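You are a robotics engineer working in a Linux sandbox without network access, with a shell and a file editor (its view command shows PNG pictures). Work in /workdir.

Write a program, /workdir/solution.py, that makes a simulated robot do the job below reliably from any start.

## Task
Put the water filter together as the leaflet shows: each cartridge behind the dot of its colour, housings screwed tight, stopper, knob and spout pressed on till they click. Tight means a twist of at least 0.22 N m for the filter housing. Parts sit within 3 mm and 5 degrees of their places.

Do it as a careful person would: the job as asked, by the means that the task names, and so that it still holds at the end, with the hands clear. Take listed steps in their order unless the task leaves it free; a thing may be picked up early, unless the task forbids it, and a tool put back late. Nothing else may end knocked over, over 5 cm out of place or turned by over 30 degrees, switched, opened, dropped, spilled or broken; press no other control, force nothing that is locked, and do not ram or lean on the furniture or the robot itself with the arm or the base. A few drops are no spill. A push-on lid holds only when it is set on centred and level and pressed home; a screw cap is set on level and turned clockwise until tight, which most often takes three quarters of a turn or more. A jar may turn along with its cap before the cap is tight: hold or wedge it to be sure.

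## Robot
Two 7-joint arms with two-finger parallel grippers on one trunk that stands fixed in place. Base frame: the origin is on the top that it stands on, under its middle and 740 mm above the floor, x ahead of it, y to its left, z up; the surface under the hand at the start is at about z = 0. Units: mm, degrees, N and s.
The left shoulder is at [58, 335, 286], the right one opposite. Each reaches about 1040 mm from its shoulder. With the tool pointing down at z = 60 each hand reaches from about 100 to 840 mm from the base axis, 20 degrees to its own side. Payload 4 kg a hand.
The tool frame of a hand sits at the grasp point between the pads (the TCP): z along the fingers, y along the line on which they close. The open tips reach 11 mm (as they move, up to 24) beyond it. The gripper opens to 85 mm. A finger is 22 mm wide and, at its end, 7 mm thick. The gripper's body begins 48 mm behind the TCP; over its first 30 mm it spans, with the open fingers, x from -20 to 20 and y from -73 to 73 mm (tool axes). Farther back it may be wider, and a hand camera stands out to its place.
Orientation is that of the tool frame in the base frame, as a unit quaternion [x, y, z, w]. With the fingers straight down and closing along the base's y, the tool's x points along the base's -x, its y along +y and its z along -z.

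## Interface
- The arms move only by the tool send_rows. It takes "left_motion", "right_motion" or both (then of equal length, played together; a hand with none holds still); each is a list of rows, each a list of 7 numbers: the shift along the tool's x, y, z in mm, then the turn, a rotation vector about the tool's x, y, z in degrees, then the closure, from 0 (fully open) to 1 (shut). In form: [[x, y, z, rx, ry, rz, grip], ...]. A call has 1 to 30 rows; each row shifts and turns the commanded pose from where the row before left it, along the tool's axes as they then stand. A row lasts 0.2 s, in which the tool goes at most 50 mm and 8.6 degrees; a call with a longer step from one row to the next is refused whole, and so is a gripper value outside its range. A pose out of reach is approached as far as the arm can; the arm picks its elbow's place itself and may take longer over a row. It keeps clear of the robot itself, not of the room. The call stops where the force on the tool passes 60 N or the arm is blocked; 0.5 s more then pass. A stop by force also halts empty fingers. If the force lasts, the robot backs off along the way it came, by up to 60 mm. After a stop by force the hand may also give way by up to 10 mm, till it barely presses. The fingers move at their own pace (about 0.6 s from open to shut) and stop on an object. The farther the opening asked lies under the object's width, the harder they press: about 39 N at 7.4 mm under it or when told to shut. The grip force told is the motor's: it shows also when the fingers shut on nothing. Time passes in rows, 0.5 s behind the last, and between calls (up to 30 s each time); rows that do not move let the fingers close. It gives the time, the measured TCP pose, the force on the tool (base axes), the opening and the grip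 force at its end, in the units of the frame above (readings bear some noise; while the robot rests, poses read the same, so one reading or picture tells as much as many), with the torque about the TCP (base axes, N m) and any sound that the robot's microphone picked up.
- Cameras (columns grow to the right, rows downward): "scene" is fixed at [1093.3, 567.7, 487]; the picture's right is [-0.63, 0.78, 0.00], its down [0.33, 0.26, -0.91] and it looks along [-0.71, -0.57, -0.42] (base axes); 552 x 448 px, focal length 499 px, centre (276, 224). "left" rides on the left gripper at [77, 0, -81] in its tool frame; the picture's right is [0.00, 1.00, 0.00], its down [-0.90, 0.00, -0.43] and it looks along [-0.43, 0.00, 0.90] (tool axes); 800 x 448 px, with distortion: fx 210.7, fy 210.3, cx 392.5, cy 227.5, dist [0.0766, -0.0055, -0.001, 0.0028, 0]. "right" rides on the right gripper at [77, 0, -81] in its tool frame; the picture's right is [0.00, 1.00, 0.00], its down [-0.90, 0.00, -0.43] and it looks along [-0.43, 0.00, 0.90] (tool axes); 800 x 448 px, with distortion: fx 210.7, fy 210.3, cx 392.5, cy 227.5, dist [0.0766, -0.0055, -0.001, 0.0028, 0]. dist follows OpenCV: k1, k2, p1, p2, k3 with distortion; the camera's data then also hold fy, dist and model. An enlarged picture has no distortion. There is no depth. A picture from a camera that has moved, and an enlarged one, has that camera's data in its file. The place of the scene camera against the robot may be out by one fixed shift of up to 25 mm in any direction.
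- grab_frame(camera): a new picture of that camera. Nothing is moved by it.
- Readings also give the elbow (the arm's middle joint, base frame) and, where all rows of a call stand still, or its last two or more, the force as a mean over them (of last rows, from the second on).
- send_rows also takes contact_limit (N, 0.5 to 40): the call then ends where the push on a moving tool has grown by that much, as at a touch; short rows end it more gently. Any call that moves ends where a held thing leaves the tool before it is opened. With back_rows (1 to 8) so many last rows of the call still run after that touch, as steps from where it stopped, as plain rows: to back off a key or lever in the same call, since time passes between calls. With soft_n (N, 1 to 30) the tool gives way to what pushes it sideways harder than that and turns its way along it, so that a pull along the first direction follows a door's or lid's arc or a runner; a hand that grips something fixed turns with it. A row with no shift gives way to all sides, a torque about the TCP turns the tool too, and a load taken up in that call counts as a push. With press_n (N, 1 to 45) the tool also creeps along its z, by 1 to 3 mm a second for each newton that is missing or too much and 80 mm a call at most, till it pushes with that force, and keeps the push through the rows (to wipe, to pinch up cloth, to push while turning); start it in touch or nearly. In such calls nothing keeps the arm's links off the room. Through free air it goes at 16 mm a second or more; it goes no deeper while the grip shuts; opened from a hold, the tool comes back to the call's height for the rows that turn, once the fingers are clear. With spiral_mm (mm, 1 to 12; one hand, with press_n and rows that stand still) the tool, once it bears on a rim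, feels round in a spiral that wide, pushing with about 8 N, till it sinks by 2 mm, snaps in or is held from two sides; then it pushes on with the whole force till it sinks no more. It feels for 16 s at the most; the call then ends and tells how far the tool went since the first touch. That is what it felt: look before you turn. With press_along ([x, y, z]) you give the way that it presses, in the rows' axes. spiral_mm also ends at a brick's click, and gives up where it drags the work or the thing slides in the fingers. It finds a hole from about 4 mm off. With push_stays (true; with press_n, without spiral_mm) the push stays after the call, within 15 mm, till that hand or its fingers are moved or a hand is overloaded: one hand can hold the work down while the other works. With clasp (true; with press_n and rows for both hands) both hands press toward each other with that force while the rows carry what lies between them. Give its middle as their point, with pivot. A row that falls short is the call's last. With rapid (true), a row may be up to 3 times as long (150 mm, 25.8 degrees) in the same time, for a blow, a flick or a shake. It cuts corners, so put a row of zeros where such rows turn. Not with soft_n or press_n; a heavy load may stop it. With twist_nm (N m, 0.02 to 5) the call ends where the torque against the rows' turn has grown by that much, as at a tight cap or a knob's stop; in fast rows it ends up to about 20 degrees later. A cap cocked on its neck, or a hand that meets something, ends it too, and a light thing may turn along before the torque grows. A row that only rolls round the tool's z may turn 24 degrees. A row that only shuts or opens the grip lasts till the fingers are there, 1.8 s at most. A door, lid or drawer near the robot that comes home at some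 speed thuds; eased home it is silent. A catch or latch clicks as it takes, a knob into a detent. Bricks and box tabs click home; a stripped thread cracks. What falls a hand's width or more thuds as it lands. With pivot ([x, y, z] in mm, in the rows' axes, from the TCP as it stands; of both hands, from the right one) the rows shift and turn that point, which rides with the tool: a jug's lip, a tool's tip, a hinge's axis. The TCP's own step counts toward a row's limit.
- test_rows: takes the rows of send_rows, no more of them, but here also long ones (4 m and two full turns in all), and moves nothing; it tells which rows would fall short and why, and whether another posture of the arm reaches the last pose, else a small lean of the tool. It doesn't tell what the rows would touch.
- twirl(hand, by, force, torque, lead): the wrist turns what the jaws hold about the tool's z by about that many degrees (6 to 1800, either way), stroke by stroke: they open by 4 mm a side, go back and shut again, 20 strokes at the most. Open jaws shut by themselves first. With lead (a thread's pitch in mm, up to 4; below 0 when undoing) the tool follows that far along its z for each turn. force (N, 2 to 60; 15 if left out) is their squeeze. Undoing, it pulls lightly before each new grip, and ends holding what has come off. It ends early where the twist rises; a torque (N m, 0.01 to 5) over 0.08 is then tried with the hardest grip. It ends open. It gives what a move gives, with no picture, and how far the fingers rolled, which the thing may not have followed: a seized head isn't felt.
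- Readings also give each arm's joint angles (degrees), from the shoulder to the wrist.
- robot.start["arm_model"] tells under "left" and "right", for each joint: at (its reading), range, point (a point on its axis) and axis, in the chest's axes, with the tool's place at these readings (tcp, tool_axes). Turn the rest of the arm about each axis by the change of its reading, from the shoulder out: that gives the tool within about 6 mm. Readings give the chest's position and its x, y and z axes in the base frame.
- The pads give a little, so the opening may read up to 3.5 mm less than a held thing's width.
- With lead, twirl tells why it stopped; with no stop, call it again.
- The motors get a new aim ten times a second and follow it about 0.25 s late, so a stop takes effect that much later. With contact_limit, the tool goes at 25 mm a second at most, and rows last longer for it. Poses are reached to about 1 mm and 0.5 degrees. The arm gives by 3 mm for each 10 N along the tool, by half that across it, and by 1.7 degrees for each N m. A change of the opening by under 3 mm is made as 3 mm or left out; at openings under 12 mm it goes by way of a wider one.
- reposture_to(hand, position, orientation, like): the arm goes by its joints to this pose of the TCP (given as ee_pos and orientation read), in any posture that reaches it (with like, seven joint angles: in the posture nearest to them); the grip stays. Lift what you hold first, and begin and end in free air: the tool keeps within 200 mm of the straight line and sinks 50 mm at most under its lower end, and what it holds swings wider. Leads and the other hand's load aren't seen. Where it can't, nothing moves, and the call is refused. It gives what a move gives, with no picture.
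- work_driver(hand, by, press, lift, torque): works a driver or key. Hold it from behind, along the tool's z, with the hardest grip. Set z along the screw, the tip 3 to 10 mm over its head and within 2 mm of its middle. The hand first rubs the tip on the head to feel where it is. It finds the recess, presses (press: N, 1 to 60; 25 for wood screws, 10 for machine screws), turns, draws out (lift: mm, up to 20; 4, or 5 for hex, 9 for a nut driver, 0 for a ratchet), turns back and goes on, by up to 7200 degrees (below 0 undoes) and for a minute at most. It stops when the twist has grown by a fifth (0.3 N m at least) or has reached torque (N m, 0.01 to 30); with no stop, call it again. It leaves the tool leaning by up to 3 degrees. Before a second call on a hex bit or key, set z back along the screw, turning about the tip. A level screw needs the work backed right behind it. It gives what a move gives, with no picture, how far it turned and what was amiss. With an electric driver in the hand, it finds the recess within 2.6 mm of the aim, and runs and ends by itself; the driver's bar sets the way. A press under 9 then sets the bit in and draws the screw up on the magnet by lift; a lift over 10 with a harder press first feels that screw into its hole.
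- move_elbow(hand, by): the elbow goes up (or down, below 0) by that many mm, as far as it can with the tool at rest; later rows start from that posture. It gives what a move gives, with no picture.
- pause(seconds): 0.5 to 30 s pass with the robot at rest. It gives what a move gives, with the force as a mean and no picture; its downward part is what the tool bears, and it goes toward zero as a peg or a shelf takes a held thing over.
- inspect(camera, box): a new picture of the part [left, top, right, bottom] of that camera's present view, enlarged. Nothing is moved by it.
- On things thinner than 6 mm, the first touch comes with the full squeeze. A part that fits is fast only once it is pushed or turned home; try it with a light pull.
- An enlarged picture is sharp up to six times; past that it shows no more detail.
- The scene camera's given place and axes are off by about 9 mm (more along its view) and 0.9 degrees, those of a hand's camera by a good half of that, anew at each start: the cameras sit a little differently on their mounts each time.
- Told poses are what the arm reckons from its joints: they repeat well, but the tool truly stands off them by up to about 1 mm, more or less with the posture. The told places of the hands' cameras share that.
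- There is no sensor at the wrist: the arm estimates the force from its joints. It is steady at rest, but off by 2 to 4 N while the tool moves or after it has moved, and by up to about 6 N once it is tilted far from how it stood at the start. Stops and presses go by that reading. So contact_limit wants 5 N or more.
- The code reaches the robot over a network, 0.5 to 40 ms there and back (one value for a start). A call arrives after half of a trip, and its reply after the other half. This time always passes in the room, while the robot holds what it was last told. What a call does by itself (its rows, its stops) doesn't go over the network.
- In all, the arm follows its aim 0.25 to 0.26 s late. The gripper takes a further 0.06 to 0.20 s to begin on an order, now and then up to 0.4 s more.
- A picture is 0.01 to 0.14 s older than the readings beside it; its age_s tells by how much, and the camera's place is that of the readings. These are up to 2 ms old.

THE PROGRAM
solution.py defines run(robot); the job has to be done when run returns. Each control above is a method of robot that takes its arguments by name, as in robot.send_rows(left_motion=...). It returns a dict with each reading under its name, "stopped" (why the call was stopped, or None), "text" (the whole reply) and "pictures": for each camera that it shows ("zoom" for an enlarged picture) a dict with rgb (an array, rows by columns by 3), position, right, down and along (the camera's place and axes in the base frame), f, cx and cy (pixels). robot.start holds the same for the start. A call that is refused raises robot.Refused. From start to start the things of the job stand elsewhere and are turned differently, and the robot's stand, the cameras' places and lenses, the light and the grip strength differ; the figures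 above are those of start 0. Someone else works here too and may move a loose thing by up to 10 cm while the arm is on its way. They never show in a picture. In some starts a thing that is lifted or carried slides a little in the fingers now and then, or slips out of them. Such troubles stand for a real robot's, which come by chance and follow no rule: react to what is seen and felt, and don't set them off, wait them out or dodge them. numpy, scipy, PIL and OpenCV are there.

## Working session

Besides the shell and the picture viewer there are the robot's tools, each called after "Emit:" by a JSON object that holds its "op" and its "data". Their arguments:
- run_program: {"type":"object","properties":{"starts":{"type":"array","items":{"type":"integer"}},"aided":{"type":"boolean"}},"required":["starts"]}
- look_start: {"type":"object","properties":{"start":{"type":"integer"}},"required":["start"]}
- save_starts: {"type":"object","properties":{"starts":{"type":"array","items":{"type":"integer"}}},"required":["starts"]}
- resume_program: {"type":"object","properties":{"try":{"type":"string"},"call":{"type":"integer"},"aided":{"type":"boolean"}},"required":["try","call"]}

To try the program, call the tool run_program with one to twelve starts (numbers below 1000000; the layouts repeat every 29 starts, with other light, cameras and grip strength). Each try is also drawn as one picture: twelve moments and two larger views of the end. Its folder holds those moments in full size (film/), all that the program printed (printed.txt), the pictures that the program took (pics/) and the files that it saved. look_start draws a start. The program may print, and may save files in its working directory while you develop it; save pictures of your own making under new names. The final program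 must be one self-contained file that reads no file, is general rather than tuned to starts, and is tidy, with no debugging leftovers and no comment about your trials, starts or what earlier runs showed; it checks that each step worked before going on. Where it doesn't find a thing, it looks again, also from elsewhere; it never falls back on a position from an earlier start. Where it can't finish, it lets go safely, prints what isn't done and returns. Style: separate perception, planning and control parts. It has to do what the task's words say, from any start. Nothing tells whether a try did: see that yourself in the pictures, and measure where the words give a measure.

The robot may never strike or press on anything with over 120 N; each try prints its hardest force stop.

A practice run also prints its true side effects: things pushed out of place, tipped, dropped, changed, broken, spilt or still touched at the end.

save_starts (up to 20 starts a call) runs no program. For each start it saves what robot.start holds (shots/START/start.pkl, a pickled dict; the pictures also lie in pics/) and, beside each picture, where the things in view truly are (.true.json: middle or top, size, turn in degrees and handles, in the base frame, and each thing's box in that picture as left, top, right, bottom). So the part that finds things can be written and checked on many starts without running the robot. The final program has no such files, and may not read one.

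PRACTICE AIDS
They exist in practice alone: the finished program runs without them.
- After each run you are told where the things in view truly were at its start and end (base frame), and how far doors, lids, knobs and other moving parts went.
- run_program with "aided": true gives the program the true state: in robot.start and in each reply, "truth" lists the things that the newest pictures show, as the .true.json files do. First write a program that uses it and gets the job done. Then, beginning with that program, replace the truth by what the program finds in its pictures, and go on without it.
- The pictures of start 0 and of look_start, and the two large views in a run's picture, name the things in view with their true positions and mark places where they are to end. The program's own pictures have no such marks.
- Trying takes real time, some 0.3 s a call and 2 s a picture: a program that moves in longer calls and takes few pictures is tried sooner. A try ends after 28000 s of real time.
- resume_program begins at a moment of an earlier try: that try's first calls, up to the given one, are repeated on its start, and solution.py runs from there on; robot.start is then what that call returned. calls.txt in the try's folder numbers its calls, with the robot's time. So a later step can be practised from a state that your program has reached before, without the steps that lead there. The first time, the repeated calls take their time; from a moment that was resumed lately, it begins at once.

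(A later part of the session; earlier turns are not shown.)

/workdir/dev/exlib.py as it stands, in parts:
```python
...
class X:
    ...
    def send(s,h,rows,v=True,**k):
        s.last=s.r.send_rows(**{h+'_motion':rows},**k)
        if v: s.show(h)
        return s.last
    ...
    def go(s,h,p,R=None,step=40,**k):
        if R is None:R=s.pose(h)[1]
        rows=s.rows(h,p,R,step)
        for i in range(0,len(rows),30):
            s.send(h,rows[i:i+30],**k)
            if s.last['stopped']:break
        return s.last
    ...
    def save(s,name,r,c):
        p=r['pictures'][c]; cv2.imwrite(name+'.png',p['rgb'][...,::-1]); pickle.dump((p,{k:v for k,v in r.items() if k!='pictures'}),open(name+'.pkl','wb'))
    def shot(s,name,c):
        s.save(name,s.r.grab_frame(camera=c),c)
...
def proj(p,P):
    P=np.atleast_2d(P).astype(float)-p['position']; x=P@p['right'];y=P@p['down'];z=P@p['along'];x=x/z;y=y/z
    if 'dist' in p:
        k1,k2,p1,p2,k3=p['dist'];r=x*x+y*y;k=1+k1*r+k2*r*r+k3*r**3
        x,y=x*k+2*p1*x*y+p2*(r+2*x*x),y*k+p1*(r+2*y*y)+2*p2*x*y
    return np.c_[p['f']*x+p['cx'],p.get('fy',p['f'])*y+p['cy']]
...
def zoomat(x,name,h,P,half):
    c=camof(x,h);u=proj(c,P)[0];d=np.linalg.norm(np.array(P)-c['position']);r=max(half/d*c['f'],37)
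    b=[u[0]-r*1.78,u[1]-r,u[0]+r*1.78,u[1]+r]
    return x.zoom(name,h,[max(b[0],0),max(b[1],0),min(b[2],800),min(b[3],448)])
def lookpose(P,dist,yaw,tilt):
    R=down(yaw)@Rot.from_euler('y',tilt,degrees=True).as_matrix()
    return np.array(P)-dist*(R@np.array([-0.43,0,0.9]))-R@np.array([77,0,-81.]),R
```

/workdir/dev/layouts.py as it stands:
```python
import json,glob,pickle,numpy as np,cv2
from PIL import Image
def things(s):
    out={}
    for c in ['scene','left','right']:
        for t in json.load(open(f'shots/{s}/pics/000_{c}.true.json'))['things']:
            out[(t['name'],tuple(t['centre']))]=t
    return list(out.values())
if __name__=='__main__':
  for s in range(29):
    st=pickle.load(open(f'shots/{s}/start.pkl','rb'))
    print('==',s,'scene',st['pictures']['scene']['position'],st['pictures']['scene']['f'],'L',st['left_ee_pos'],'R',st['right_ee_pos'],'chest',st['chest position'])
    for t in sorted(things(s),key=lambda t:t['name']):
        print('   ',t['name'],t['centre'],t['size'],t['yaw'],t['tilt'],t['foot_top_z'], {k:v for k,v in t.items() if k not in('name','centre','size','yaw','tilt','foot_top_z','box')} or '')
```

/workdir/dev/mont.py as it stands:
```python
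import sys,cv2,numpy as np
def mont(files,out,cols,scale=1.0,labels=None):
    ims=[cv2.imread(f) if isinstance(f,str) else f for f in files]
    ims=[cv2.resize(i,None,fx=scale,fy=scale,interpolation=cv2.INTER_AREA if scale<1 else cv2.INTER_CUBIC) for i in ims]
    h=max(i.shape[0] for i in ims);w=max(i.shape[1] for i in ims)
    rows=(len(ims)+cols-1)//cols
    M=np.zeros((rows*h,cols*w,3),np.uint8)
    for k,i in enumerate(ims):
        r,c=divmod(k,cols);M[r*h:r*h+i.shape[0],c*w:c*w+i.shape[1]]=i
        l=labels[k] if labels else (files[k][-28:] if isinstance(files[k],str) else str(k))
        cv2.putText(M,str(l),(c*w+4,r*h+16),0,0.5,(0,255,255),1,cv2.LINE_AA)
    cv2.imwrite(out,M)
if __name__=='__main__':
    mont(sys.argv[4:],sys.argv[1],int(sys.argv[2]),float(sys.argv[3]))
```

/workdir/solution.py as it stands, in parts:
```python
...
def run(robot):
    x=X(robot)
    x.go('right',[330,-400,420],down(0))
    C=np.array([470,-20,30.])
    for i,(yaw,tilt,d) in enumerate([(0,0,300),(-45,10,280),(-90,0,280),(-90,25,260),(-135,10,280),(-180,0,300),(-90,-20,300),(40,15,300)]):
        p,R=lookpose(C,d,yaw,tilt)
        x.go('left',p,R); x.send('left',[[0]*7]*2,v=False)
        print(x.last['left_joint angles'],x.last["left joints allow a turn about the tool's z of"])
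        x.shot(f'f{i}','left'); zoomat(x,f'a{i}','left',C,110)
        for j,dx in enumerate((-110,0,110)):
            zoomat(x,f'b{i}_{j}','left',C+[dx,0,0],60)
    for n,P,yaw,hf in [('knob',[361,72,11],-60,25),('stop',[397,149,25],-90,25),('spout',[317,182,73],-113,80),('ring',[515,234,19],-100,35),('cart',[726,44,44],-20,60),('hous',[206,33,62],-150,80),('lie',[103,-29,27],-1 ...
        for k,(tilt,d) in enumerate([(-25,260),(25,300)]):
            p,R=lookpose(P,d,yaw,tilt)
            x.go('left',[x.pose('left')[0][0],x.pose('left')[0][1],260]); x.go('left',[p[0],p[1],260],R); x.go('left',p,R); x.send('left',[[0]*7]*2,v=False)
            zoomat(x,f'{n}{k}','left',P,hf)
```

View /workdir/dev/o/a.png

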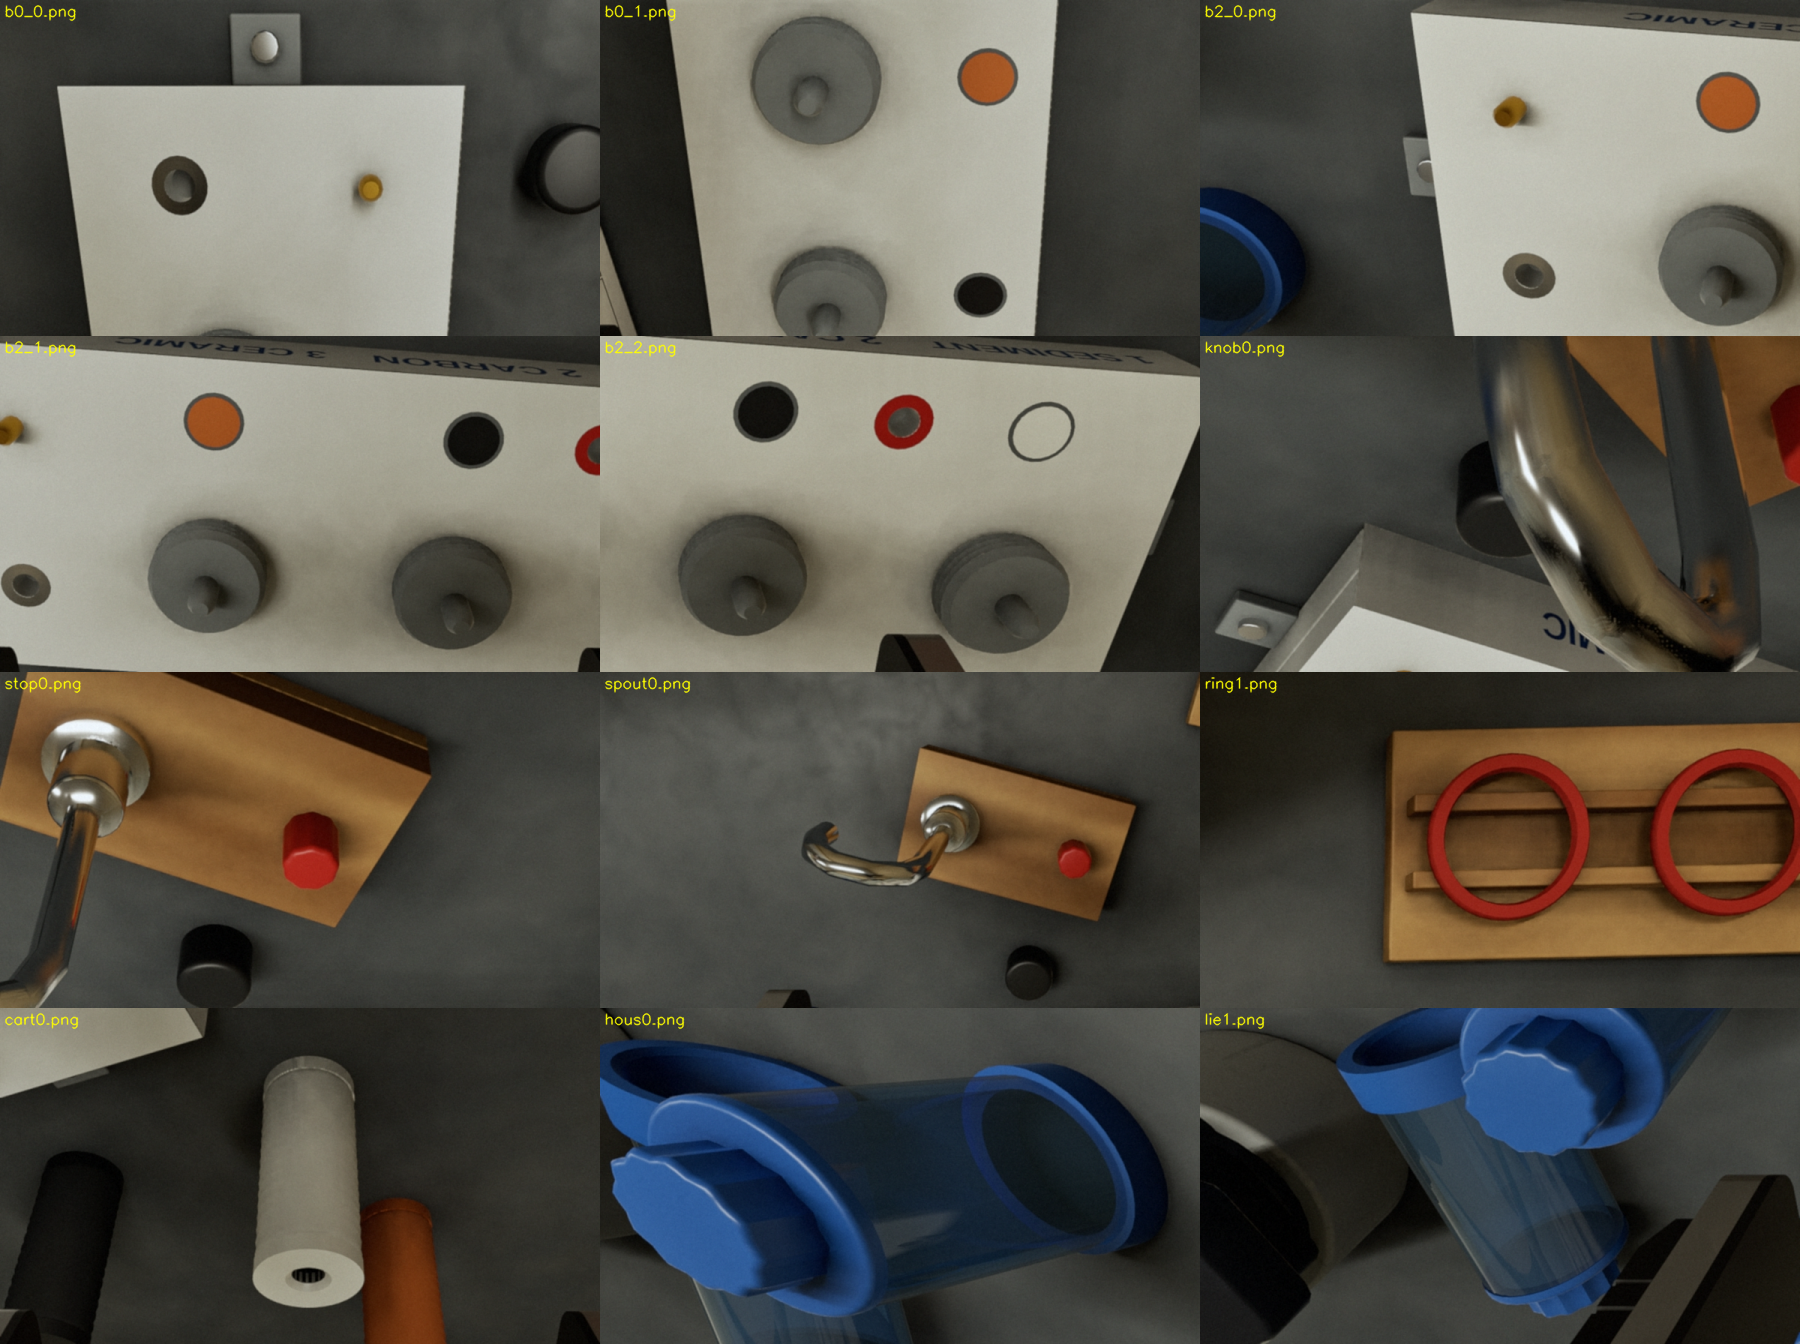

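```bash
cd /workdir; cat > dev/geo.py <<'E'
import numpy as np,cv2,pickle
from scipy.spatial.transform import Rotation as Rot
from exlib import proj
def load(f): return pickle.load(open(f,'rb'))[0]
def ortho(p,c,half,z,res,yaw=0):
    hx,hy=(half,half) if np.isscalar(half) else half
    a=np.arange(-hx,hx,res);b=np.arange(hy,-hy,-res);A,B=np.meshgrid(a,b);cs,sn=np.cos(np.radians(yaw)),np.sin(np.radians(yaw))
    P=np.c_[(c[0]+A*cs-B*sn).ravel(),(c[1]+A*sn+B*cs).ravel(),np.full(A.size,z)]
    uv=proj(p,P).astype(np.float32); uv[(P-p['position'])@p['along']<1]=-9
    return cv2.remap(p['rgb'],uv[:,0].reshape(A.shape),uv[:,1].reshape(A.shape),cv2.INTER_LINEAR)
def ray(p,uv):
    uv=np.atleast_2d(uv).astype(float)
    if 'dist' in p:
        K=np.array([[p['f'],0,p['cx']],[0,p['fy'],p['cy']],[0,0,1]]);n=cv2.undistortPoints(uv[:,None],K,np.array(p['dist']))[:,0]
    else: n=(uv-[p['cx'],p['cy']])/p['f']
    return n[:,:1]*p['right']+n[:,1:]*p['down']+p['along']
def hit(p,uv,z):
    d=ray(p,uv);return p['position']+d*((z-p['position'][2])/d[:,2])[:,None]
E
cat > dev/t1.py <<'E'
from geo import *
from mont import mont
D='../runs/005_start6/'
ims=[ortho(load(D+f'a{i}.pkl'),(480,-20),(190,80),30,0.5)[...,::-1] for i in(0,2,6,7)]
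mont(ims,'o/a.png',2,1)
E
cd dev; python3 t1.py
```

```text
(no output)
```

View /workdir/dev/o/a.png

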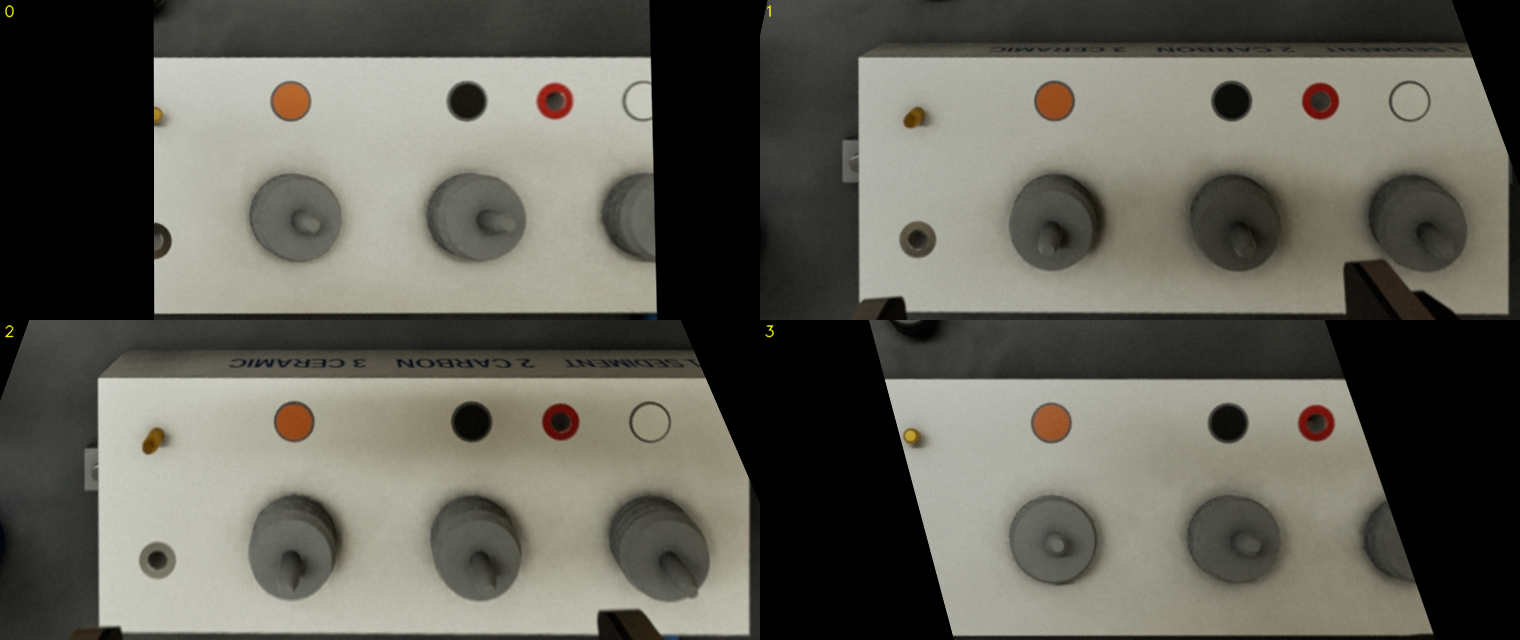

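```bash
cd /workdir/dev; cat >> geo.py <<'E'
from scipy.optimize import least_squares
from scipy.ndimage import map_coordinates,gaussian_filter1d
def circ(p,c,r,z,w=3,sign=1,n=72):
    g=p['rgb'].astype(float)[...,2]+p['rgb'].astype(float)[...,1]
    c=np.array(c[:2],float)
    for it in range(3):
        a=np.linspace(0,2*np.pi,n,endpoint=False);s=np.arange(-w,w,0.1)+r
        P=np.stack([c[0]+np.cos(a)[:,None]*s,c[1]+np.sin(a)[:,None]*s,np.full((n,len(s)),z)],-1)
        uv=proj(p,P.reshape(-1,3))
        if uv.min()<1 or uv[:,0].max()>g.shape[1]-2 or uv[:,1].max()>g.shape[0]-2: return None
        v=map_coordinates(g,uv.T[::-1],order=1).reshape(n,-1)
        d=gaussian_filter1d(v,3,axis=1,order=1)*sign
        e=s[d.argmax(1)];Q=c+np.c_[np.cos(a),np.sin(a)]*e[:,None]
        f=least_squares(lambda x:np.hypot(*(Q-x[:2]).T)-x[2],[*c,r],loss='cauchy',f_scale=.2);c=f.x[:2];w=max(w*.6,1.5)
    return f.x,np.median(abs(f.fun))
def fix(p,x):
    q=dict(p);A=np.c_[p['right'],p['down'],p['along']];q['position']=p['position']+A@x[:3];B=A@Rot.from_rotvec(x[3:6],degrees=True).as_matrix()
    q['right'],q['down'],q['along']=B.T;return q
E
cat > t2.py <<'E'
from geo import *
import glob
D='../runs/005_start6/'
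F={'or':(437,9,10),'bk':(525.5,9,10),'wh':(615,9,10),'red':(570,9,9),'grey':(369,-60,9)}
obs=[]
for f in sorted(glob.glob(D+'b*.pkl')):
    p=load(f)
    for k,(n,(x,y,r)) in enumerate(F.items()):
        o=circ(p,(x,y),r,30)
        if o and o[1]<.15 and abs(o[0][2]-r)<.7: obs.append((p,k,proj(p,[*o[0][:2],30])[0],o[0][2],f[-8:]))
print(len(obs))
def res(x):
    return np.r_[np.concatenate([(hit(fix(p,x),uv,x[6])[0,:2]-x[7+2*k:9+2*k]) for p,k,uv,*_ in obs]),x[:3]/5*.2,x[3:6]/.5*.2]
x0=np.r_[np.zeros(6),30,np.array([v[:2] for v in F.values()]).ravel()]
s=least_squares(res,x0);np.set_printoptions(precision=2,suppress=True)
print(s.x[:7],s.x[7:].reshape(-1,2),np.std(s.fun)); print(np.sqrt(np.diag(np.linalg.inv(s.jac.T@s.jac)))*.2)
for (p,k,uv,r,f),e in zip(obs,s.fun.reshape(-1,2)):
    if f[1] in '02677':print(f,k,e,round(r,2),end=' | ')
np.save('cal6.npy',s.x[:6])
E
python3 t2.py
```

```text
53
[ -0.64  -0.84 -14.55  -0.64  -0.03   0.01  33.53] [[435.01  10.06]
 [527.25   9.98]
 [619.96   9.93]
 [573.55   9.96]
 [363.5  -62.68]] 0.1434307627945563
[0.63 0.36 2.22 0.07 0.12 0.2  0.39 0.27 0.22 0.41 0.31 1.07 0.64 0.73
 0.47 0.72 0.54]
b0_0.pkl 4 [-0.08  0.1 ] 9.21 | b0_1.pkl 0 [-0.11 -0.25] 10.23 | b0_1.pkl 1 [-0.13 -0.09] 10.23 | b0_2.pkl 1 [-0.14 -0.1 ] 10.25 | b0_2.pkl 2 [-0.22  0.04] 10.25 | b0_2.pkl 3 [-0.19 -0.02] 9.19 | b2_0.pkl 0 [ 0.19 -0.08] 10.23 | b2_0.pkl 4 [ 0.22 -0.05] 9.21 | b2_1.pkl 0 [ 0.18 -0.06] 10.22 | b2_1.pkl 1 [ 0.14 -0.1 ] 10.27 | b2_2.pkl 1 [ 0.13 -0.14] 10.28 | b2_2.pkl 2 [ 0.09 -0.2 ] 10.34 | b2_2.pkl 3 [ 0.09 -0.17] 9.27 | b6_0.pkl 0 [-0.06  0.03] 10.26 | b6_0.pkl 4 [-0.07 -0.27] 9.23 | b6_1.pkl 0 [-0.08  0.04] 10.25 | b6_1.pkl 1 [ 0.02 -0.05] 10.31 | b6_1.pkl 4 [-0.1  -0.27] 9.23 | b6_2.pkl 1 [ 0.04 -0.05] 10.31 | b6_2.pkl 2 [ 0.16 -0.15] 10.38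 | b6_2.pkl 3 [ 0.08 -0.1 ] 9.31 | b7_0.pkl 4 [0.4  0.04] 9.28 | b7_1.pkl 0 [ 0.31 -0.22] 10.23 | b7_2.pkl 1 [ 0.29 -0.08] 10.24 | b7_2.pkl 2 [0.05 0.02] 10.24 | b7_2.pkl 3 [ 0.18 -0.02] 9.21 | 
```

```bash
cd /workdir/dev; cat > t3.py <<'E'
import pickle,glob,numpy as np
from scipy.spatial.transform import Rotation as Rot
np.set_printoptions(precision=2,suppress=True,linewidth=150)
def fk(m,q):
    R=np.eye(3);t=np.zeros(3);pts=[];ax=[]
    for a,p,u,qq in zip(m['at'],np.array(m['point']),np.array(m['axis']),q):
        u=u/np.linalg.norm(u);pts.append(R@p+t);ax.append(R@u)
        r=Rot.from_rotvec(u*(qq-a),degrees=True).as_matrix();t=t+R@(p-r@p);R=R@r
    return R@m['tcp']+t,R@np.array(m['tool_axes']).T,np.array(pts),np.array(ax)
st=pickle.load(open('../shots/6/start.pkl','rb'))
for h in('left','right'):
  for s in (6,3):
    m=pickle.load(open(f'../shots/{s}/start.pkl','rb'))['arm_model'][h]
    p,R,pts,ax=fk(m,np.zeros(7));print(h,p,R.ravel());print(np.c_[pts,ax])
m=st['arm_model']['left']
for f in sorted(glob.glob('../runs/005_start6/f?.pkl')):
    p,r=pickle.load(open(f,'rb'))
    print(r.keys()) if f.endswith('0.pkl') else 0
    if 'left_ee_pos' in r:
        a,R,pts,_=fk(m,r['left_joint angles']);print(a+r['chest position']-r['left_ee_pos'],pts[3]+r['chest position']-r['left_elbow'])
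for s in range(1,29,3):
    r=pickle.load(open(f'../shots/{s}/start.pkl','rb'))
    a,R,pts,_=fk(m,r['left_joint angles']);print(a+r['chest position']-r['left_ee_pos'],pts[3]+r['chest position']-r['left_elbow'],r['left_joint angles'],r['right_joint angles'],r['right_elbow'])
E
python3 t3.py; head -2 ../runs/005_start6/printed.txt
```

```text
left [  59.91  328.66 1044.75] [-1.  0. -0. -0. -1. -0. -0. -0.  1.]
[[  60.    330.   -128.3     0.      0.     -1.  ]
 [  60.01  335.39    0.     -0.      1.      0.  ]
 [  60.02  341.74  210.41   -0.     -0.      1.  ]
 [  59.93  335.33  420.81   -0.      1.      0.  ]
 [  59.92  329.03  629.3    -0.     -0.      1.  ]
 [  59.91  328.81  735.25   -0.      1.      0.  ]
 [  59.91  328.66  902.65   -0.     -0.      1.  ]]
left [  60.12  328.66 1044.69] [-1.  0.  0. -0. -1. -0.  0. -0.  1.]
[[  60.    330.   -128.3     0.      0.     -1.  ]
 [  59.97  335.4    -0.      0.      1.      0.  ]
 [  60.01  341.71  210.42    0.      0.      1.  ]
 [  60.02  335.4   420.83   -0.      1.      0.  ]
 [  60.04  328.97  629.3     0.     -0.      1.  ]
 [  60.03  328.8   735.19   -0.      1.      0.  ]
 [  60.06  328.64  902.69    0.     -0.      1.  ]]
right [  60.02 -328.75 1044.68] [-1.  0.  0. -0. -1. -0.  0. -0.  1.]
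[[  60.   -330.   -128.3     0.      0.      1.  ]
 [  59.99 -335.41    0.     -0.      1.      0.  ]
 [  59.97 -341.79  210.37   -0.      0.     -1.  ]
 [  60.01 -335.45  420.77   -0.      1.     -0.  ]
 [  59.98 -329.03  629.29    0.      0.     -1.  ]
 [  60.02 -328.91  735.18   -0.      1.      0.  ]
 [  60.04 -328.72  902.58   -0.      0.     -1.  ]]
right [  59.87 -328.62 1044.6 ] [-1. -0. -0.  0. -1.  0. -0.  0.  1.]
[[  60.   -330.   -128.3     0.      0.      1.  ]
 [  60.01 -335.4     0.      0.      1.      0.  ]
 [  59.97 -341.75  210.39   -0.      0.     -1.  ]
 [  59.99 -335.31  420.78    0.      1.     -0.  ]
 [  59.99 -329.    629.2     0.      0.     -1.  ]
 [  59.97 -328.84  735.1     0.      1.      0.  ]
 [  59.87 -328.65  902.6     0.     -0.     -1.  ]]
dict_keys(['stopped', 'text', 'taken'])
[0.43 0.61 0.25] [-0.12  0.58 -0.22] [-3.8, 12.9, -32.8, 83.9, 7.0, 85.2, 151.1] [-6.1, 11.3, -32.5, 86.8, 6.1, 83.7, 153.3] [138.1, -344.9, 699.0]
[-0.23  0.24  0.02] [ 0.46  0.19 -0.5 ] [-41.1, 29.7, -87.2, 98.2, 30.0, 81.7, 129.5] [-11.6, 16.5, -45.3, 88.1, 11.8, 80.3, 145.5] [172.0, -360.1, 691.0]
[0.1  0.49 0.04] [-0.31 -0.03 -0.1 ] [-43.8, 34.1, -98.2, 93.4, 33.7, 91.7, 125.0] [3.3, 22.9, -36.6, 87.3, 13.9, 74.6, 138.6] [219.8, -326.8, 675.0]
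[-0.21  0.02 -0.11] [-0.64  0.08 -0.43] [-43.1, 26.3, -72.6, 87.4, 25.1, 84.7, 150.0] [3.0, 22.3, -36.7, 86.0, 13.5, 76.1, 139.1] [215.8, -327.8, 677.0]
[-0.29  0.19 -0.27] [ 0.14  0.11 -0.02] [-0.3, 15.1, -32.1, 83.4, 8.0, 83.9, 148.3] [-9.7, 18.9, -45.0, 91.7, 13.8, 75.0, 142.5] [188.9, -359.1, 685.1]
[0.32 0.41 0.39] [0.04 0.21 0.55] [-2.4, 11.0, -27.2, 90.4, 5.1, 79.9, 154.6] [-9.6, 17.6, -44.4, 89.0, 12.6, 78.3, 143.9] [180.0, -358.2, 688.0]
[-0.3  -0.5  -0.18] [ 0.29 -0.03  0.42] [15.2, 18.5, 50.0, 88.9, -14.4, 79.4, -143.9] [47.8, 21.2, 1.1, 72.5, -0.4, 86.3, 133.2] [166.0, -220.8, 678.0]
[ 0.3   0.52 -0.26] [0.34 0.11 0.18] [23.5, 24.3, -18.2, 65.4, 7.5, 91.5, 140.0] [-128.8, -41.5, -72.4, 98.6, -39.4, 94.9, -122.2] [230.0, -103.1, 597.0]
[ 0.26 -0.1  -0.42] [ 0.26  0.26 -0.34] [-10.4, 18.2, 30.7, 92.5, -9.6, 72.0, -137.1] [53.1, 28.0, 1.0, 71.0, -0.5, 80.9, 128.0] [182.8, -174.9, 657.1]
[-0.17  0.01 -0.15] [ 0.58 -0.64  0.14] [14.7, 10.9, 40.3, 94.2, -7.1, 77.6, -153.4] [49.5, 25.4, 0.0, 78.6, 0.0, 76.0, 130.5] [180.9, -196.0, 665.9]
t 2.2 right [440.4, -114.0, 330.0] F [0.3, -0.3, 0.8] M [0.16, -0.01, -0.19] w 85.1 0.1 stop stopped in row 2 (right hand): the arm was blocked (upper arm on something outside); the commanded pose is now the measured one {"right joints allow a turn about the tool's z of": [330.0, -80.0], 'the right upper arm leant on something, up to 48 N': '', 'hardest press of base, trunk or arm so far': '42 N', 'stops so far': 1, 'stopped in row 2 (right hand)': 'the arm was blocked (upper arm on something outside); the commanded pose is now the measured one'}
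t 4.5 left [416.8, -8.1, 220.2] F [0.3, 1.0, -0.2] M [-0.02, 0.09, -0.01] w 85.1 0.0 stop stopped in row 6 (right hand): the arm was blocked (hand on the other arm); the commanded pose is now the measured one {'left hand out of reach, approached as far as the arm can': 'row 6 (row 6: the arm would meet the other arm; short by 11.0 mm and 0.0 degrees)', "left joints allow a turn about the tool's z of": [90.0, -360.0], 'the right upper arm leant on something, up to 68 N': '', 'hardest press of base, trunk or arm so far': '68 N', 'stops so far': 2, 'stopped in row 6 (right hand)': 'the arm was blocked (hand on the other arm); the commanded pose is now the measured one'}
```

```bash
cd /workdir/dev; cat > t4.py <<'E'
from geo import *
from mont import mont
from layouts import things
import os,json
def template(res):
    W,H=int(370/res),int(170/res);im=np.full((H*4,W*4,3),(70,70,70),np.uint8);k=4/res
    P=lambda x,y:(int(W*2+x*k),int(H*2-y*k))
    cv2.rectangle(im,P(-165,65),P(165,-65),(220,220,220),-1)
    for x,c in((-115,(220,220,220)),(-25,(20,20,20)),(65,(220,110,40))):
        cv2.circle(im,P(x,15),int(23*k),(120,120,120),-1);cv2.circle(im,P(x,-43),int(10*k),c,-1)
    cv2.circle(im,P(-70,-43),int(9*k),(180,30,30),-1);cv2.circle(im,P(135,28),int(9*k),(110,110,100),-1)
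    return cv2.resize(im,(W,H),interpolation=cv2.INTER_AREA)
def find(p):
    res=4;T=template(res);best=(-1,)
    for yaw in range(0,360,4):
        o=ortho(p,(420,0),480,30,res,yaw);m=cv2.matchTemplate(o,T,cv2.TM_CCOEFF_NORMED);_,v,_,l=cv2.minMaxLoc(m)
        if v>best[0]:
            a=-480+(l[0]+T.shape[1]/2)*res;b=480-(l[1]+T.shape[0]/2)*res;c,s=np.cos(np.radians(yaw)),np.sin(np.radians(yaw))
            best=(v,420+a*c-b*s,a*s+b*c,yaw)
    return best
out={}
os.chdir('..')
for s in range(29):
    st=pickle.load(open(f'shots/{s}/start.pkl','rb'))
    r=[find(st['pictures'][c]) for c in('left','right')]
    b=max(r);out[s]=b
    c,sn=np.cos(np.radians(b[3])),np.sin(np.radians(b[3]));loc=lambda P:np.round([(P[0]-b[1])*c+(P[1]-b[2])*sn,-(P[0]-b[1])*sn+(P[1]-b[2])*c])
    lf=[t for t in things(s) if t['name']=='filter leaflet'][0]
    print(s,np.round(r,2).tolist(),'leaflet',loc(lf['centre']),(lf['yaw']-b[3]+180)%360-180,'base',loc((0,0)),'R',loc((60,-330)),'Relbow',loc(st['right_elbow']))
pickle.dump(out,open('dev/plates.pkl','wb'))
ims=[]
for s,c in((0,'right'),(1,'right'),(3,'right'),(5,'right'),(5,'scene'),(14,'scene'),(22,'right'),(17,'right')):
    st=pickle.load(open(f'shots/{s}/start.pkl','rb'));b=out[s]
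    o=ortho(st['pictures'][c],b[1:3],(900,600),0,4,b[3])[...,::-1].copy()
    for y in range(-400,501,100):cv2.line(o,(0,150-y//4),(450,150-y//4),(0,255,0) if y else (0,0,255),1)
    ims.append(o)
mont(ims,'dev/o/a.png',4,1)
E
python3 t4.py
```

```text
0 [[0.94, 500.0, -36.0, 180.0], [0.86, 504.0, -36.0, 180.0]] leaflet [ 27. 273.] 0.0 base [500. -36.] R [440. 294.] Relbow [297. 307.]
1 [[0.96, 504.0, -32.0, 180.0], [0.86, 492.0, -40.0, 180.0]] leaflet [ 53. 233.] 10.0 base [504. -32.] R [444. 298.] Relbow [366. 313.]
2 [[0.7, 500.0, -40.0, 180.0], [0.86, 492.0, -28.0, 180.0]] leaflet [ 44. 235.] 1.0 base [492. -28.] R [432. 302.] Relbow [293. 312.]
3 [[0.9, 373.95, 116.79, 224.0], [0.92, 374.05, 122.44, 224.0]] leaflet [131. 227.] 7.0 base [ 354. -172.] R [540. 107.] Relbow [354.  90.]
4 [[0.8, 496.0, -32.0, 180.0], [0.9, 492.0, -28.0, 180.0]] leaflet [-27. 273.] -1.0 base [492. -28.] R [432. 302.] Relbow [320. 332.]
5 [[0.83, 336.42, 101.14, 272.0], [0.9, 331.41, 99.15, 268.0]] leaflet [112. 218.] 3.0 base [ 111. -328.] R [ 438. -256.] Relbow [ 343. -149.]
6 [[0.73, 496.0, -28.0, 180.0], [0.91, 508.0, -28.0, 180.0]] leaflet [ 65. 226.] 7.0 base [508. -28.] R [448. 302.] Relbow [296. 297.]
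7 [[0.79, 500.0, -32.0, 180.0], [0.92, 496.0, -40.0, 180.0]] leaflet [ 13. 217.] -11.0 base [496. -40.] R [436. 290.] Relbow [276. 287.]
8 [[0.76, 504.0, -32.0, 180.0], [0.91, 496.0, -40.0, 180.0]] leaflet [ -9. 247.] -7.0 base [496. -40.] R [436. 290.] Relbow [293. 297.]
9 [[0.92, 504.0, -36.0, 180.0], [0.85, 500.0, -36.0, 180.0]] leaflet [ 84. 218.] -12.0 base [504. -36.] R [444. 294.] Relbow [308. 315.]
10 [[0.91, 500.0, -28.0, 180.0], [0.92, 492.0, -32.0, 180.0]] leaflet [  5. 229.] -13.0 base [492. -32.] R [432. 298.] Relbow [276. 296.]
11 [[0.89, 552.0, -28.0, 180.0], [0.8, 552.0, -40.0, 180.0]] leaflet [111. 207.] -4.0 base [552. -28.] R [492. 302.] Relbow [407. 314.]
12 [[0.93, 504.0, -36.0, 180.0], [0.8, 492.0, -40.0, 180.0]] leaflet [ 66. 237.] 2.0 base [504. -36.] R [444. 294.] Relbow [306. 322.]
13 [[0.86, 324.06, -3.35, 272.0], [0.88, 331.77, 4.92, 272.0]] leaflet [140. 196.] -3.0 base [  -7. -332.] R [ 325. -283.] Relbow [ 359. -155.]
14 [[0.92, 500.0, -32.0, 180.0], [0.75, 500.0, -32.0, 180.0]] leaflet [  2. 268.] -4.0 base [500. -32.] R [440. 298.] Relbow [297. 324.]
15 [[0.85, 496.0, -32.0, 180.0], [0.91, 492.0, -40.0, 180.0]] leaflet [ 83. 243.] 11.0 base [492. -40.] R [432. 290.] Relbow [314. 292.]
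16 [[0.92, 452.0, -32.0, 180.0], [0.92, 452.0, -36.0, 180.0]] leaflet [ 84. 211.] -10.0 base [452. -36.] R [392. 294.] Relbow [272. 322.]
17 [[0.48, 472.89, 100.01, 144.0], [0.87, 373.85, 111.13, 224.0]] leaflet [117. 239.] -9.0 base [ 346. -180.] R [532.  99.] Relbow [340.  77.]
18 [[0.78, 484.0, -36.0, 180.0], [0.92, 492.0, -24.0, 180.0]] leaflet [ 29. 291.] 0.0 base [492. -24.] R [432. 306.] Relbow [282. 305.]
19 [[0.64, 379.41, 105.38, 224.0], [0.93, 382.38, 113.81, 224.0]] leaflet [124. 255.] -3.0 base [ 354. -184.] R [540.  95.] Relbow [388.  90.]
20 [[0.91, 496.0, -24.0, 180.0], [0.91, 496.0, -32.0, 180.0]] leaflet [ 41. 252.] 13.0 base [496. -24.] R [436. 306.] Relbow [302. 305.]
21 [[0.87, 376.83, 119.57, 224.0], [0.88, 388.24, 125.02, 224.0]] leaflet [ 62. 264.] -5.0 base [ 366. -180.] R [552.  99.] Relbow [393.  93.]
22 [[0.9, 323.41, -99.43, 272.0], [0.88, 331.69, -107.15, 272.0]] leaflet [ 22. 248.] -13.0 base [-111. -320.] R [ 221. -271.] Relbow [  0. -93.]
23 [[0.92, 500.0, -24.0, 180.0], [0.82, 496.0, -36.0, 180.0]] leaflet [ 74. 260.] 9.0 base [500. -24.] R [440. 306.] Relbow [315. 332.]
24 [[0.67, 492.0, -36.0, 180.0], [0.94, 504.0, -28.0, 180.0]] leaflet [ 90. 221.] -9.0 base [504. -28.] R [444. 302.] Relbow [288. 308.]
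25 [[0.54, 449.18, 199.79, 228.0], [0.9, 368.39, 122.54, 224.0]] leaflet [140. 259.] 1.0 base [ 350. -168.] R [536. 111.] Relbow [340.  85.]
26 [[0.93, 484.0, -36.0, 180.0], [0.92, 504.0, -28.0, 180.0]] leaflet [ 58. 241.] -6.0 base [484. -36.] R [424. 294.] Relbow [261. 282.]
27 [[0.92, 500.0, -36.0, 180.0], [0.88, 496.0, -40.0, 180.0]] leaflet [ 73. 214.] -7.0 base [500. -36.] R [440. 294.] Relbow [311. 315.]
28 [[0.86, 379.41, 105.38, 224.0], [0.89, 373.85, 111.13, 224.0]] leaflet [  2. 233.] -7.0 base [ 346. -180.] R [532.  99.] Relbow [352.  87.]
```

View /workdir/dev/o/a.png

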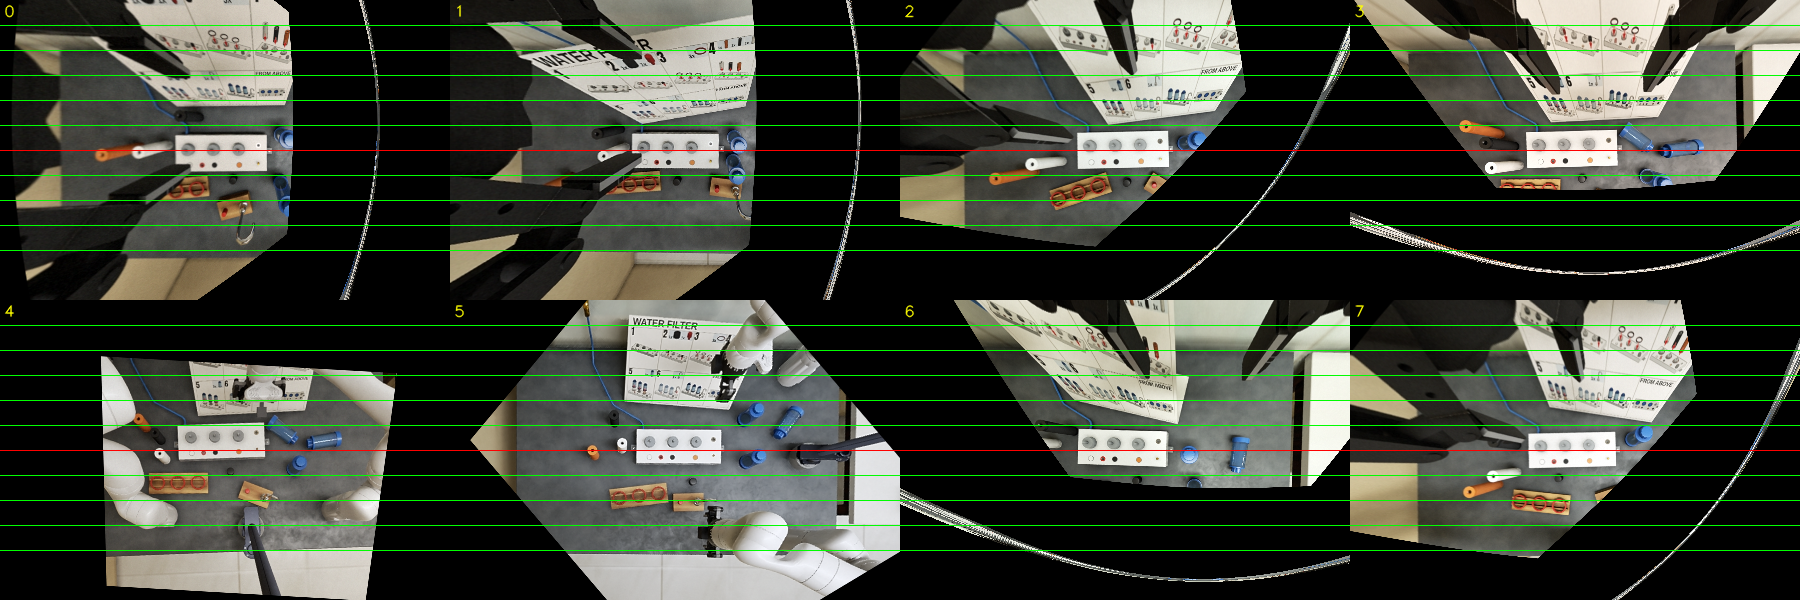

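```bash
mkdir -p /workdir/src; cd /workdir/src; cat > 00_head.py <<'E'
"""Assembles the water filter: knob and stopper, rings, cartridges, housings, spout.

The file has four parts: geometry helpers, perception, planning and control;
the job at the end strings them together. Units are mm, degrees and N.
"""
from dataclasses import dataclass, field

import cv2
import numpy as np
from scipy.ndimage import gaussian_filter1d, map_coordinates
from scipy.optimize import least_squares
from scipy.spatial.transform import Rotation

# ======================================================================
# Geometry helpers
# ======================================================================

EX, EY, EZ = np.eye(3)
HANDS = ("left", "right")


def unit(v):
    v = np.asarray(v, float)
    return v / np.maximum(np.linalg.norm(v, axis=-1, keepdims=True), 1e-9)


def turn(axis, degrees):
    """Rotation matrix about an axis."""
    return Rotation.from_rotvec(unit(axis) * degrees, degrees=True).as_matrix()


def rotvec(matrix):
    return Rotation.from_matrix(matrix).as_rotvec(degrees=True)


def from_rotvec(vector):
    return Rotation.from_rotvec(vector, degrees=True).as_matrix()


def heading(v):
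    return np.degrees(np.arctan2(v[1], v[0]))


def angle_between(a, b):
    return np.degrees(np.arccos(np.clip(unit(a) @ unit(b), -1, 1)))


def align(a, b):
    """Smallest rotation that takes direction a to direction b."""
    axis = np.cross(a, b)
    if np.linalg.norm(axis) < 1e-9:
        axis = np.cross(a, EX if abs(unit(a)[0]) < 0.9 else EY)
    return turn(axis, angle_between(a, b))


@dataclass
class Pose:
    p: np.ndarray
    R: np.ndarray = field(default_factory=lambda: np.eye(3))

    def __post_init__(self):
        self.p = np.asarray(self.p, float)

    def __matmul__(self, other):
        return Pose(self.p + self.R @ other.p, self.R @ other.R)

    def inv(self):
        return Pose(-self.R.T @ self.p, self.R.T)

    def apply(self, points):
        return np.asarray(points, float) @ self.R.T + self.p

    def local(self, points):
        return (np.asarray(points, float) - self.p) @ self.R

    def shifted(self, by):
        return Pose(self.p + by, self.R)

    def raised(self, by):
        return self.shifted(EZ * by)

    def backed(self, by):
        """The pose drawn back along its own z."""
        return self.shifted(-self.z * by)

    def toward(self, other, share):
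        return Pose(self.p + share * (other.p - self.p),
                    self.R @ from_rotvec(share * rotvec(self.R.T @ other.R)))

    def gap(self, other):
        """Distance and angle to another pose."""
        return np.linalg.norm(other.p - self.p), np.linalg.norm(rotvec(self.R.T @ other.R))

    @property
    def z(self):
        return self.R[:, 2]


def tool_down(yaw, pitch=0.0, roll=0.0):
    """Tool orientation, fingers down; pitch leans it about the closing line, roll across it."""
    return turn(EZ, yaw) @ np.diag([-1.0, 1.0, -1.0]) @ turn(EX, roll) @ turn(EY, pitch)

E
cat > 30_kin.py <<'E'

# ======================================================================
# Planning: arm kinematics
# ======================================================================

def spin(axis, radians):
    """Rotation matrices about one axis for an array of angles."""
    k = np.cross(np.eye(3), axis)
    s, c = np.sin(radians)[:, None, None], np.cos(radians)[:, None, None]
    return np.eye(3) + s * k + (1 - c) * (k @ k)


def zyz_angles(R, flip):
    """Z-Y-Z Euler angles of rotation matrices; flip (+1 or -1) is the middle angle's sign."""
    return np.degrees(np.stack([np.arctan2(flip * R[:, 1, 2], flip * R[:, 0, 2]),
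                                flip * np.arccos(np.clip(R[:, 2, 2], -1, 1)),
                                np.arctan2(flip * R[:, 2, 1], -flip * R[:, 2, 0])], 1))


class Arm:
    """Forward and inverse kinematics of one arm, for many postures at once."""

    def __init__(self, model, chest):
        self.points = chest.apply(model["point"])
        self.axes = unit(model["axis"]) @ chest.R.T
        self.tool = chest @ Pose(model["tcp"], np.array(model["tool_axes"]).T)
        self.low, self.high = np.array(model["range"], float).T
        points, axes, tcp, R = self.forward(-np.array([model["at"]], float))
        self.points, self.axes = points[0], axes[0]
        self.tool = Pose(tcp[0], Rotation.from_matrix(R[0]).as_matrix())
        self.shoulder = self.points[1]
        self.upper = self.points[3, 2] - self.points[1, 2]
        self.fore = self.points[5, 2] - self.points[3, 2]
        self.hand = self.tool.p[2] - self.points[5, 2]
        self.signs = np.sign(self.axes.sum(1))

    def forward(self, q):
        """Joint points, joint axes, tool position and tool orientation."""
        R = np.tile(np.eye(3), (len(q), 1, 1))
        t = np.zeros((len(q), 3))
        points, axes = [], []
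        for point, axis, angle in zip(self.points, self.axes, np.radians(q).T):
            points.append(R @ point + t)
            axes.append(R @ axis)
            R = R @ spin(axis, angle)
            t = points[-1] - R @ point
        return np.stack(points, 1), np.stack(axes, 1), R @ self.tool.p + t, R @ self.tool.R

    def pose(self, q):
        _, _, tcp, R = self.forward(np.array([q], float))
        return Pose(tcp[0], R[0])

    def settle(self, q, p, R, rounds=3):
        """Least joint change that brings postures q to the poses; also the remaining error."""
        lever = 300.0
        for _ in range(rounds):
            points, axes, tcp, now = self.forward(q)
            twist = Rotation.from_matrix(R @ now.transpose(0, 2, 1)).as_rotvec()
            error = np.concatenate([p - tcp, lever * twist], 1)
            J = np.concatenate([np.cross(axes, tcp[:, None] - points), lever * axes], 2)
            step = J @ np.linalg.solve(J.transpose(0, 2, 1) @ J + 9 * np.eye(6), error[..., None])
            q = q + np.degrees(step[..., 0]).clip(-15, 15)
        return q, np.linalg.norm(error, axis=1)

    def postures(self, pose, swivels=np.arange(-75, 76, 15)):
        """Postures with the elbow above or beside the arm that reach a pose."""
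        span = pose.p - self.hand * pose.z - self.shoulder
        d = np.linalg.norm(span)
        if not abs(self.upper - self.fore) + 1 < d < self.upper + self.fore - 2:
            return np.zeros((0, 7))
        n = span / d
        along = (self.upper ** 2 - self.fore ** 2 + d * d) / (2 * d)
        up = unit(EZ - n * n[2])
        elbow = along * n + np.sqrt(self.upper ** 2 - along ** 2) * (spin(n, np.radians(swivels)) @ up)
        z = unit(elbow)
        fore = unit(span - elbow)
        bend = np.arccos(np.clip((z * fore).sum(1), -1, 1))
        x = unit(fore - z * np.cos(bend)[:, None])
        upper = np.stack([x, np.cross(z, x), z], 2)
        wrist = (upper @ spin(EY, bend)).transpose(0, 2, 1) @ pose.R @ self.tool.R.T
        q = np.concatenate([np.c_[zyz_angles(upper, a), np.degrees(bend), zyz_angles(wrist, b)]
                            for a in (1, -1) for b in (1, -1)]) * self.signs
        q = q[self.margin(q) > 0]
        if not len(q):
            return q
        q, error = self.settle(q, pose.p, pose.R)
        return q[(error < 1.5) & (self.margin(q) > 0)]

    def margin(self, q):
        """Degrees to the nearest joint limit."""
        return np.minimum(q - self.low, self.high - q).min(-1)

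    def follow(self, q, start, end):
        """Postures along a straight tool move, and whether each arm keeps up."""
        distance, angle = start.gap(end)
        steps = int(max(1, np.ceil(distance / 25), np.ceil(angle / 10)))
        path, keeps_up = [], np.ones(len(q), bool)
        for share in np.arange(1, steps + 1) / steps:
            pose = start.toward(end, share)
            q, error = self.settle(q, pose.p, pose.R)
            keeps_up &= error < 1.5
            path.append(q)
        return np.stack(path, 1), keeps_up

E
cd ..; cat > dev/ex_tail.py <<'E'
def run(robot):
    x=X(robot);st=robot.start
    np.set_printoptions(precision=1,suppress=True,linewidth=160)
    A={h:Arm(st['arm_model'][h],Pose(st['chest position'],np.array(st['chest axes']).T)) for h in HANDS}
    def rep(h,q):
        P=A[h].pose(q);t=x.last['time'];t0=time.time();q0=np.array(x.last[h+'_joint angles'])
        try:
            x.last=robot.reposture_to(hand=h,position=P.p.tolist(),orientation=Rotation.from_matrix(P.R).as_quat().tolist(),like=[float(v) for v in q])
        except robot.Refused as e:
            print('refused',e);return
        print('rep',h,np.array(q),'max dq',abs(q-q0).max().round(),'err q',np.array(x.last[h+'_joint angles'])-q,'err p',np.array(x.last[h+'_ee_pos'])-P.p,'dt',round(x.last['time']-t,1),round(time.time()-t0,1),x.last['stopped'],[ (k,v) for k,v in x.last.items() if k not in('pictures','text','truth','time','stopped') and not k.startswith(('left','right','chest'))])
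    def lin(h,P):
        q=np.array([x.last[h+'_joint angles']]);path,ok=A[h].follow(q,Pose(*x.pose(h)),P)
        x.go(h,P.p,P.R,v=False);print('lin',P.p,'dq',path[0,-1]-q[0],'pred err',np.array(x.last[h+'_joint angles'])-path[0,-1],'perr',np.array(x.last[h+'_ee_pos'])-P.p,x.last['stopped'])
    rep('right',np.array([5,-15,0,100,0,85,150.]))
    C=np.array([500,-30,30.])
    for i,(yaw,tilt,d) in enumerate([(0,0,330),(0,0,200),(-90,0,330),(-90,-20,220),(-90,25,200),(180,0,300),(180,10,190),(90,20,300),(90,25,190),(45,0,400),(-60,-25,330)]):
        p,R=lookpose(C,d,yaw,tilt);P=Pose(p,R)
        Q=A['left'].postures(P)
        if not len(Q): print('none',i);continue
        el=A['left'].forward(Q)[0][:,3,2];q0=np.array(x.last['left_joint angles'])
        q=Q[np.argmax(el/3+np.minimum(A['left'].margin(Q),30)-abs(Q-q0)[:,:6].max(1)*.5)]
        if x.pose('left')[0][2]<230: lin('left',Pose(*x.pose('left')).raised(100))
        hi=A['left'].follow(q[None],P,P.raised(max(0,230-p[2])))[0][0,-1]
        rep('left',hi); lin('left',P); x.send('left',[[0]*7]*2,v=False);print('  settled',np.array(x.last['left_ee_pos'])-P.p)
        x.shot(f'f{i}','left')
        for j,dx in enumerate((-110,0,110)):
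            try: zoomat(x,f'b{i}_{j}','left',C+[dx,0,0],65)
            except robot.Refused as e: print(e)
    lin('left',Pose([400,100,250],tool_down(-90)));lin('left',Pose([500,200,250],tool_down(-60)));lin('left',Pose([500,200,100],tool_down(-60)));lin('left',Pose([500,200,100],tool_down(0)))
    for i in range(3): x.send('left',[[0,0,0.3,0,0,0,0]])
    for i in range(3): x.send('left',[[0,0,0,0,0,0,0]])
E
cat src/00_head.py src/30_kin.py dev/exlib.py dev/ex_tail.py > solution.py
```

```text
(no output)
```

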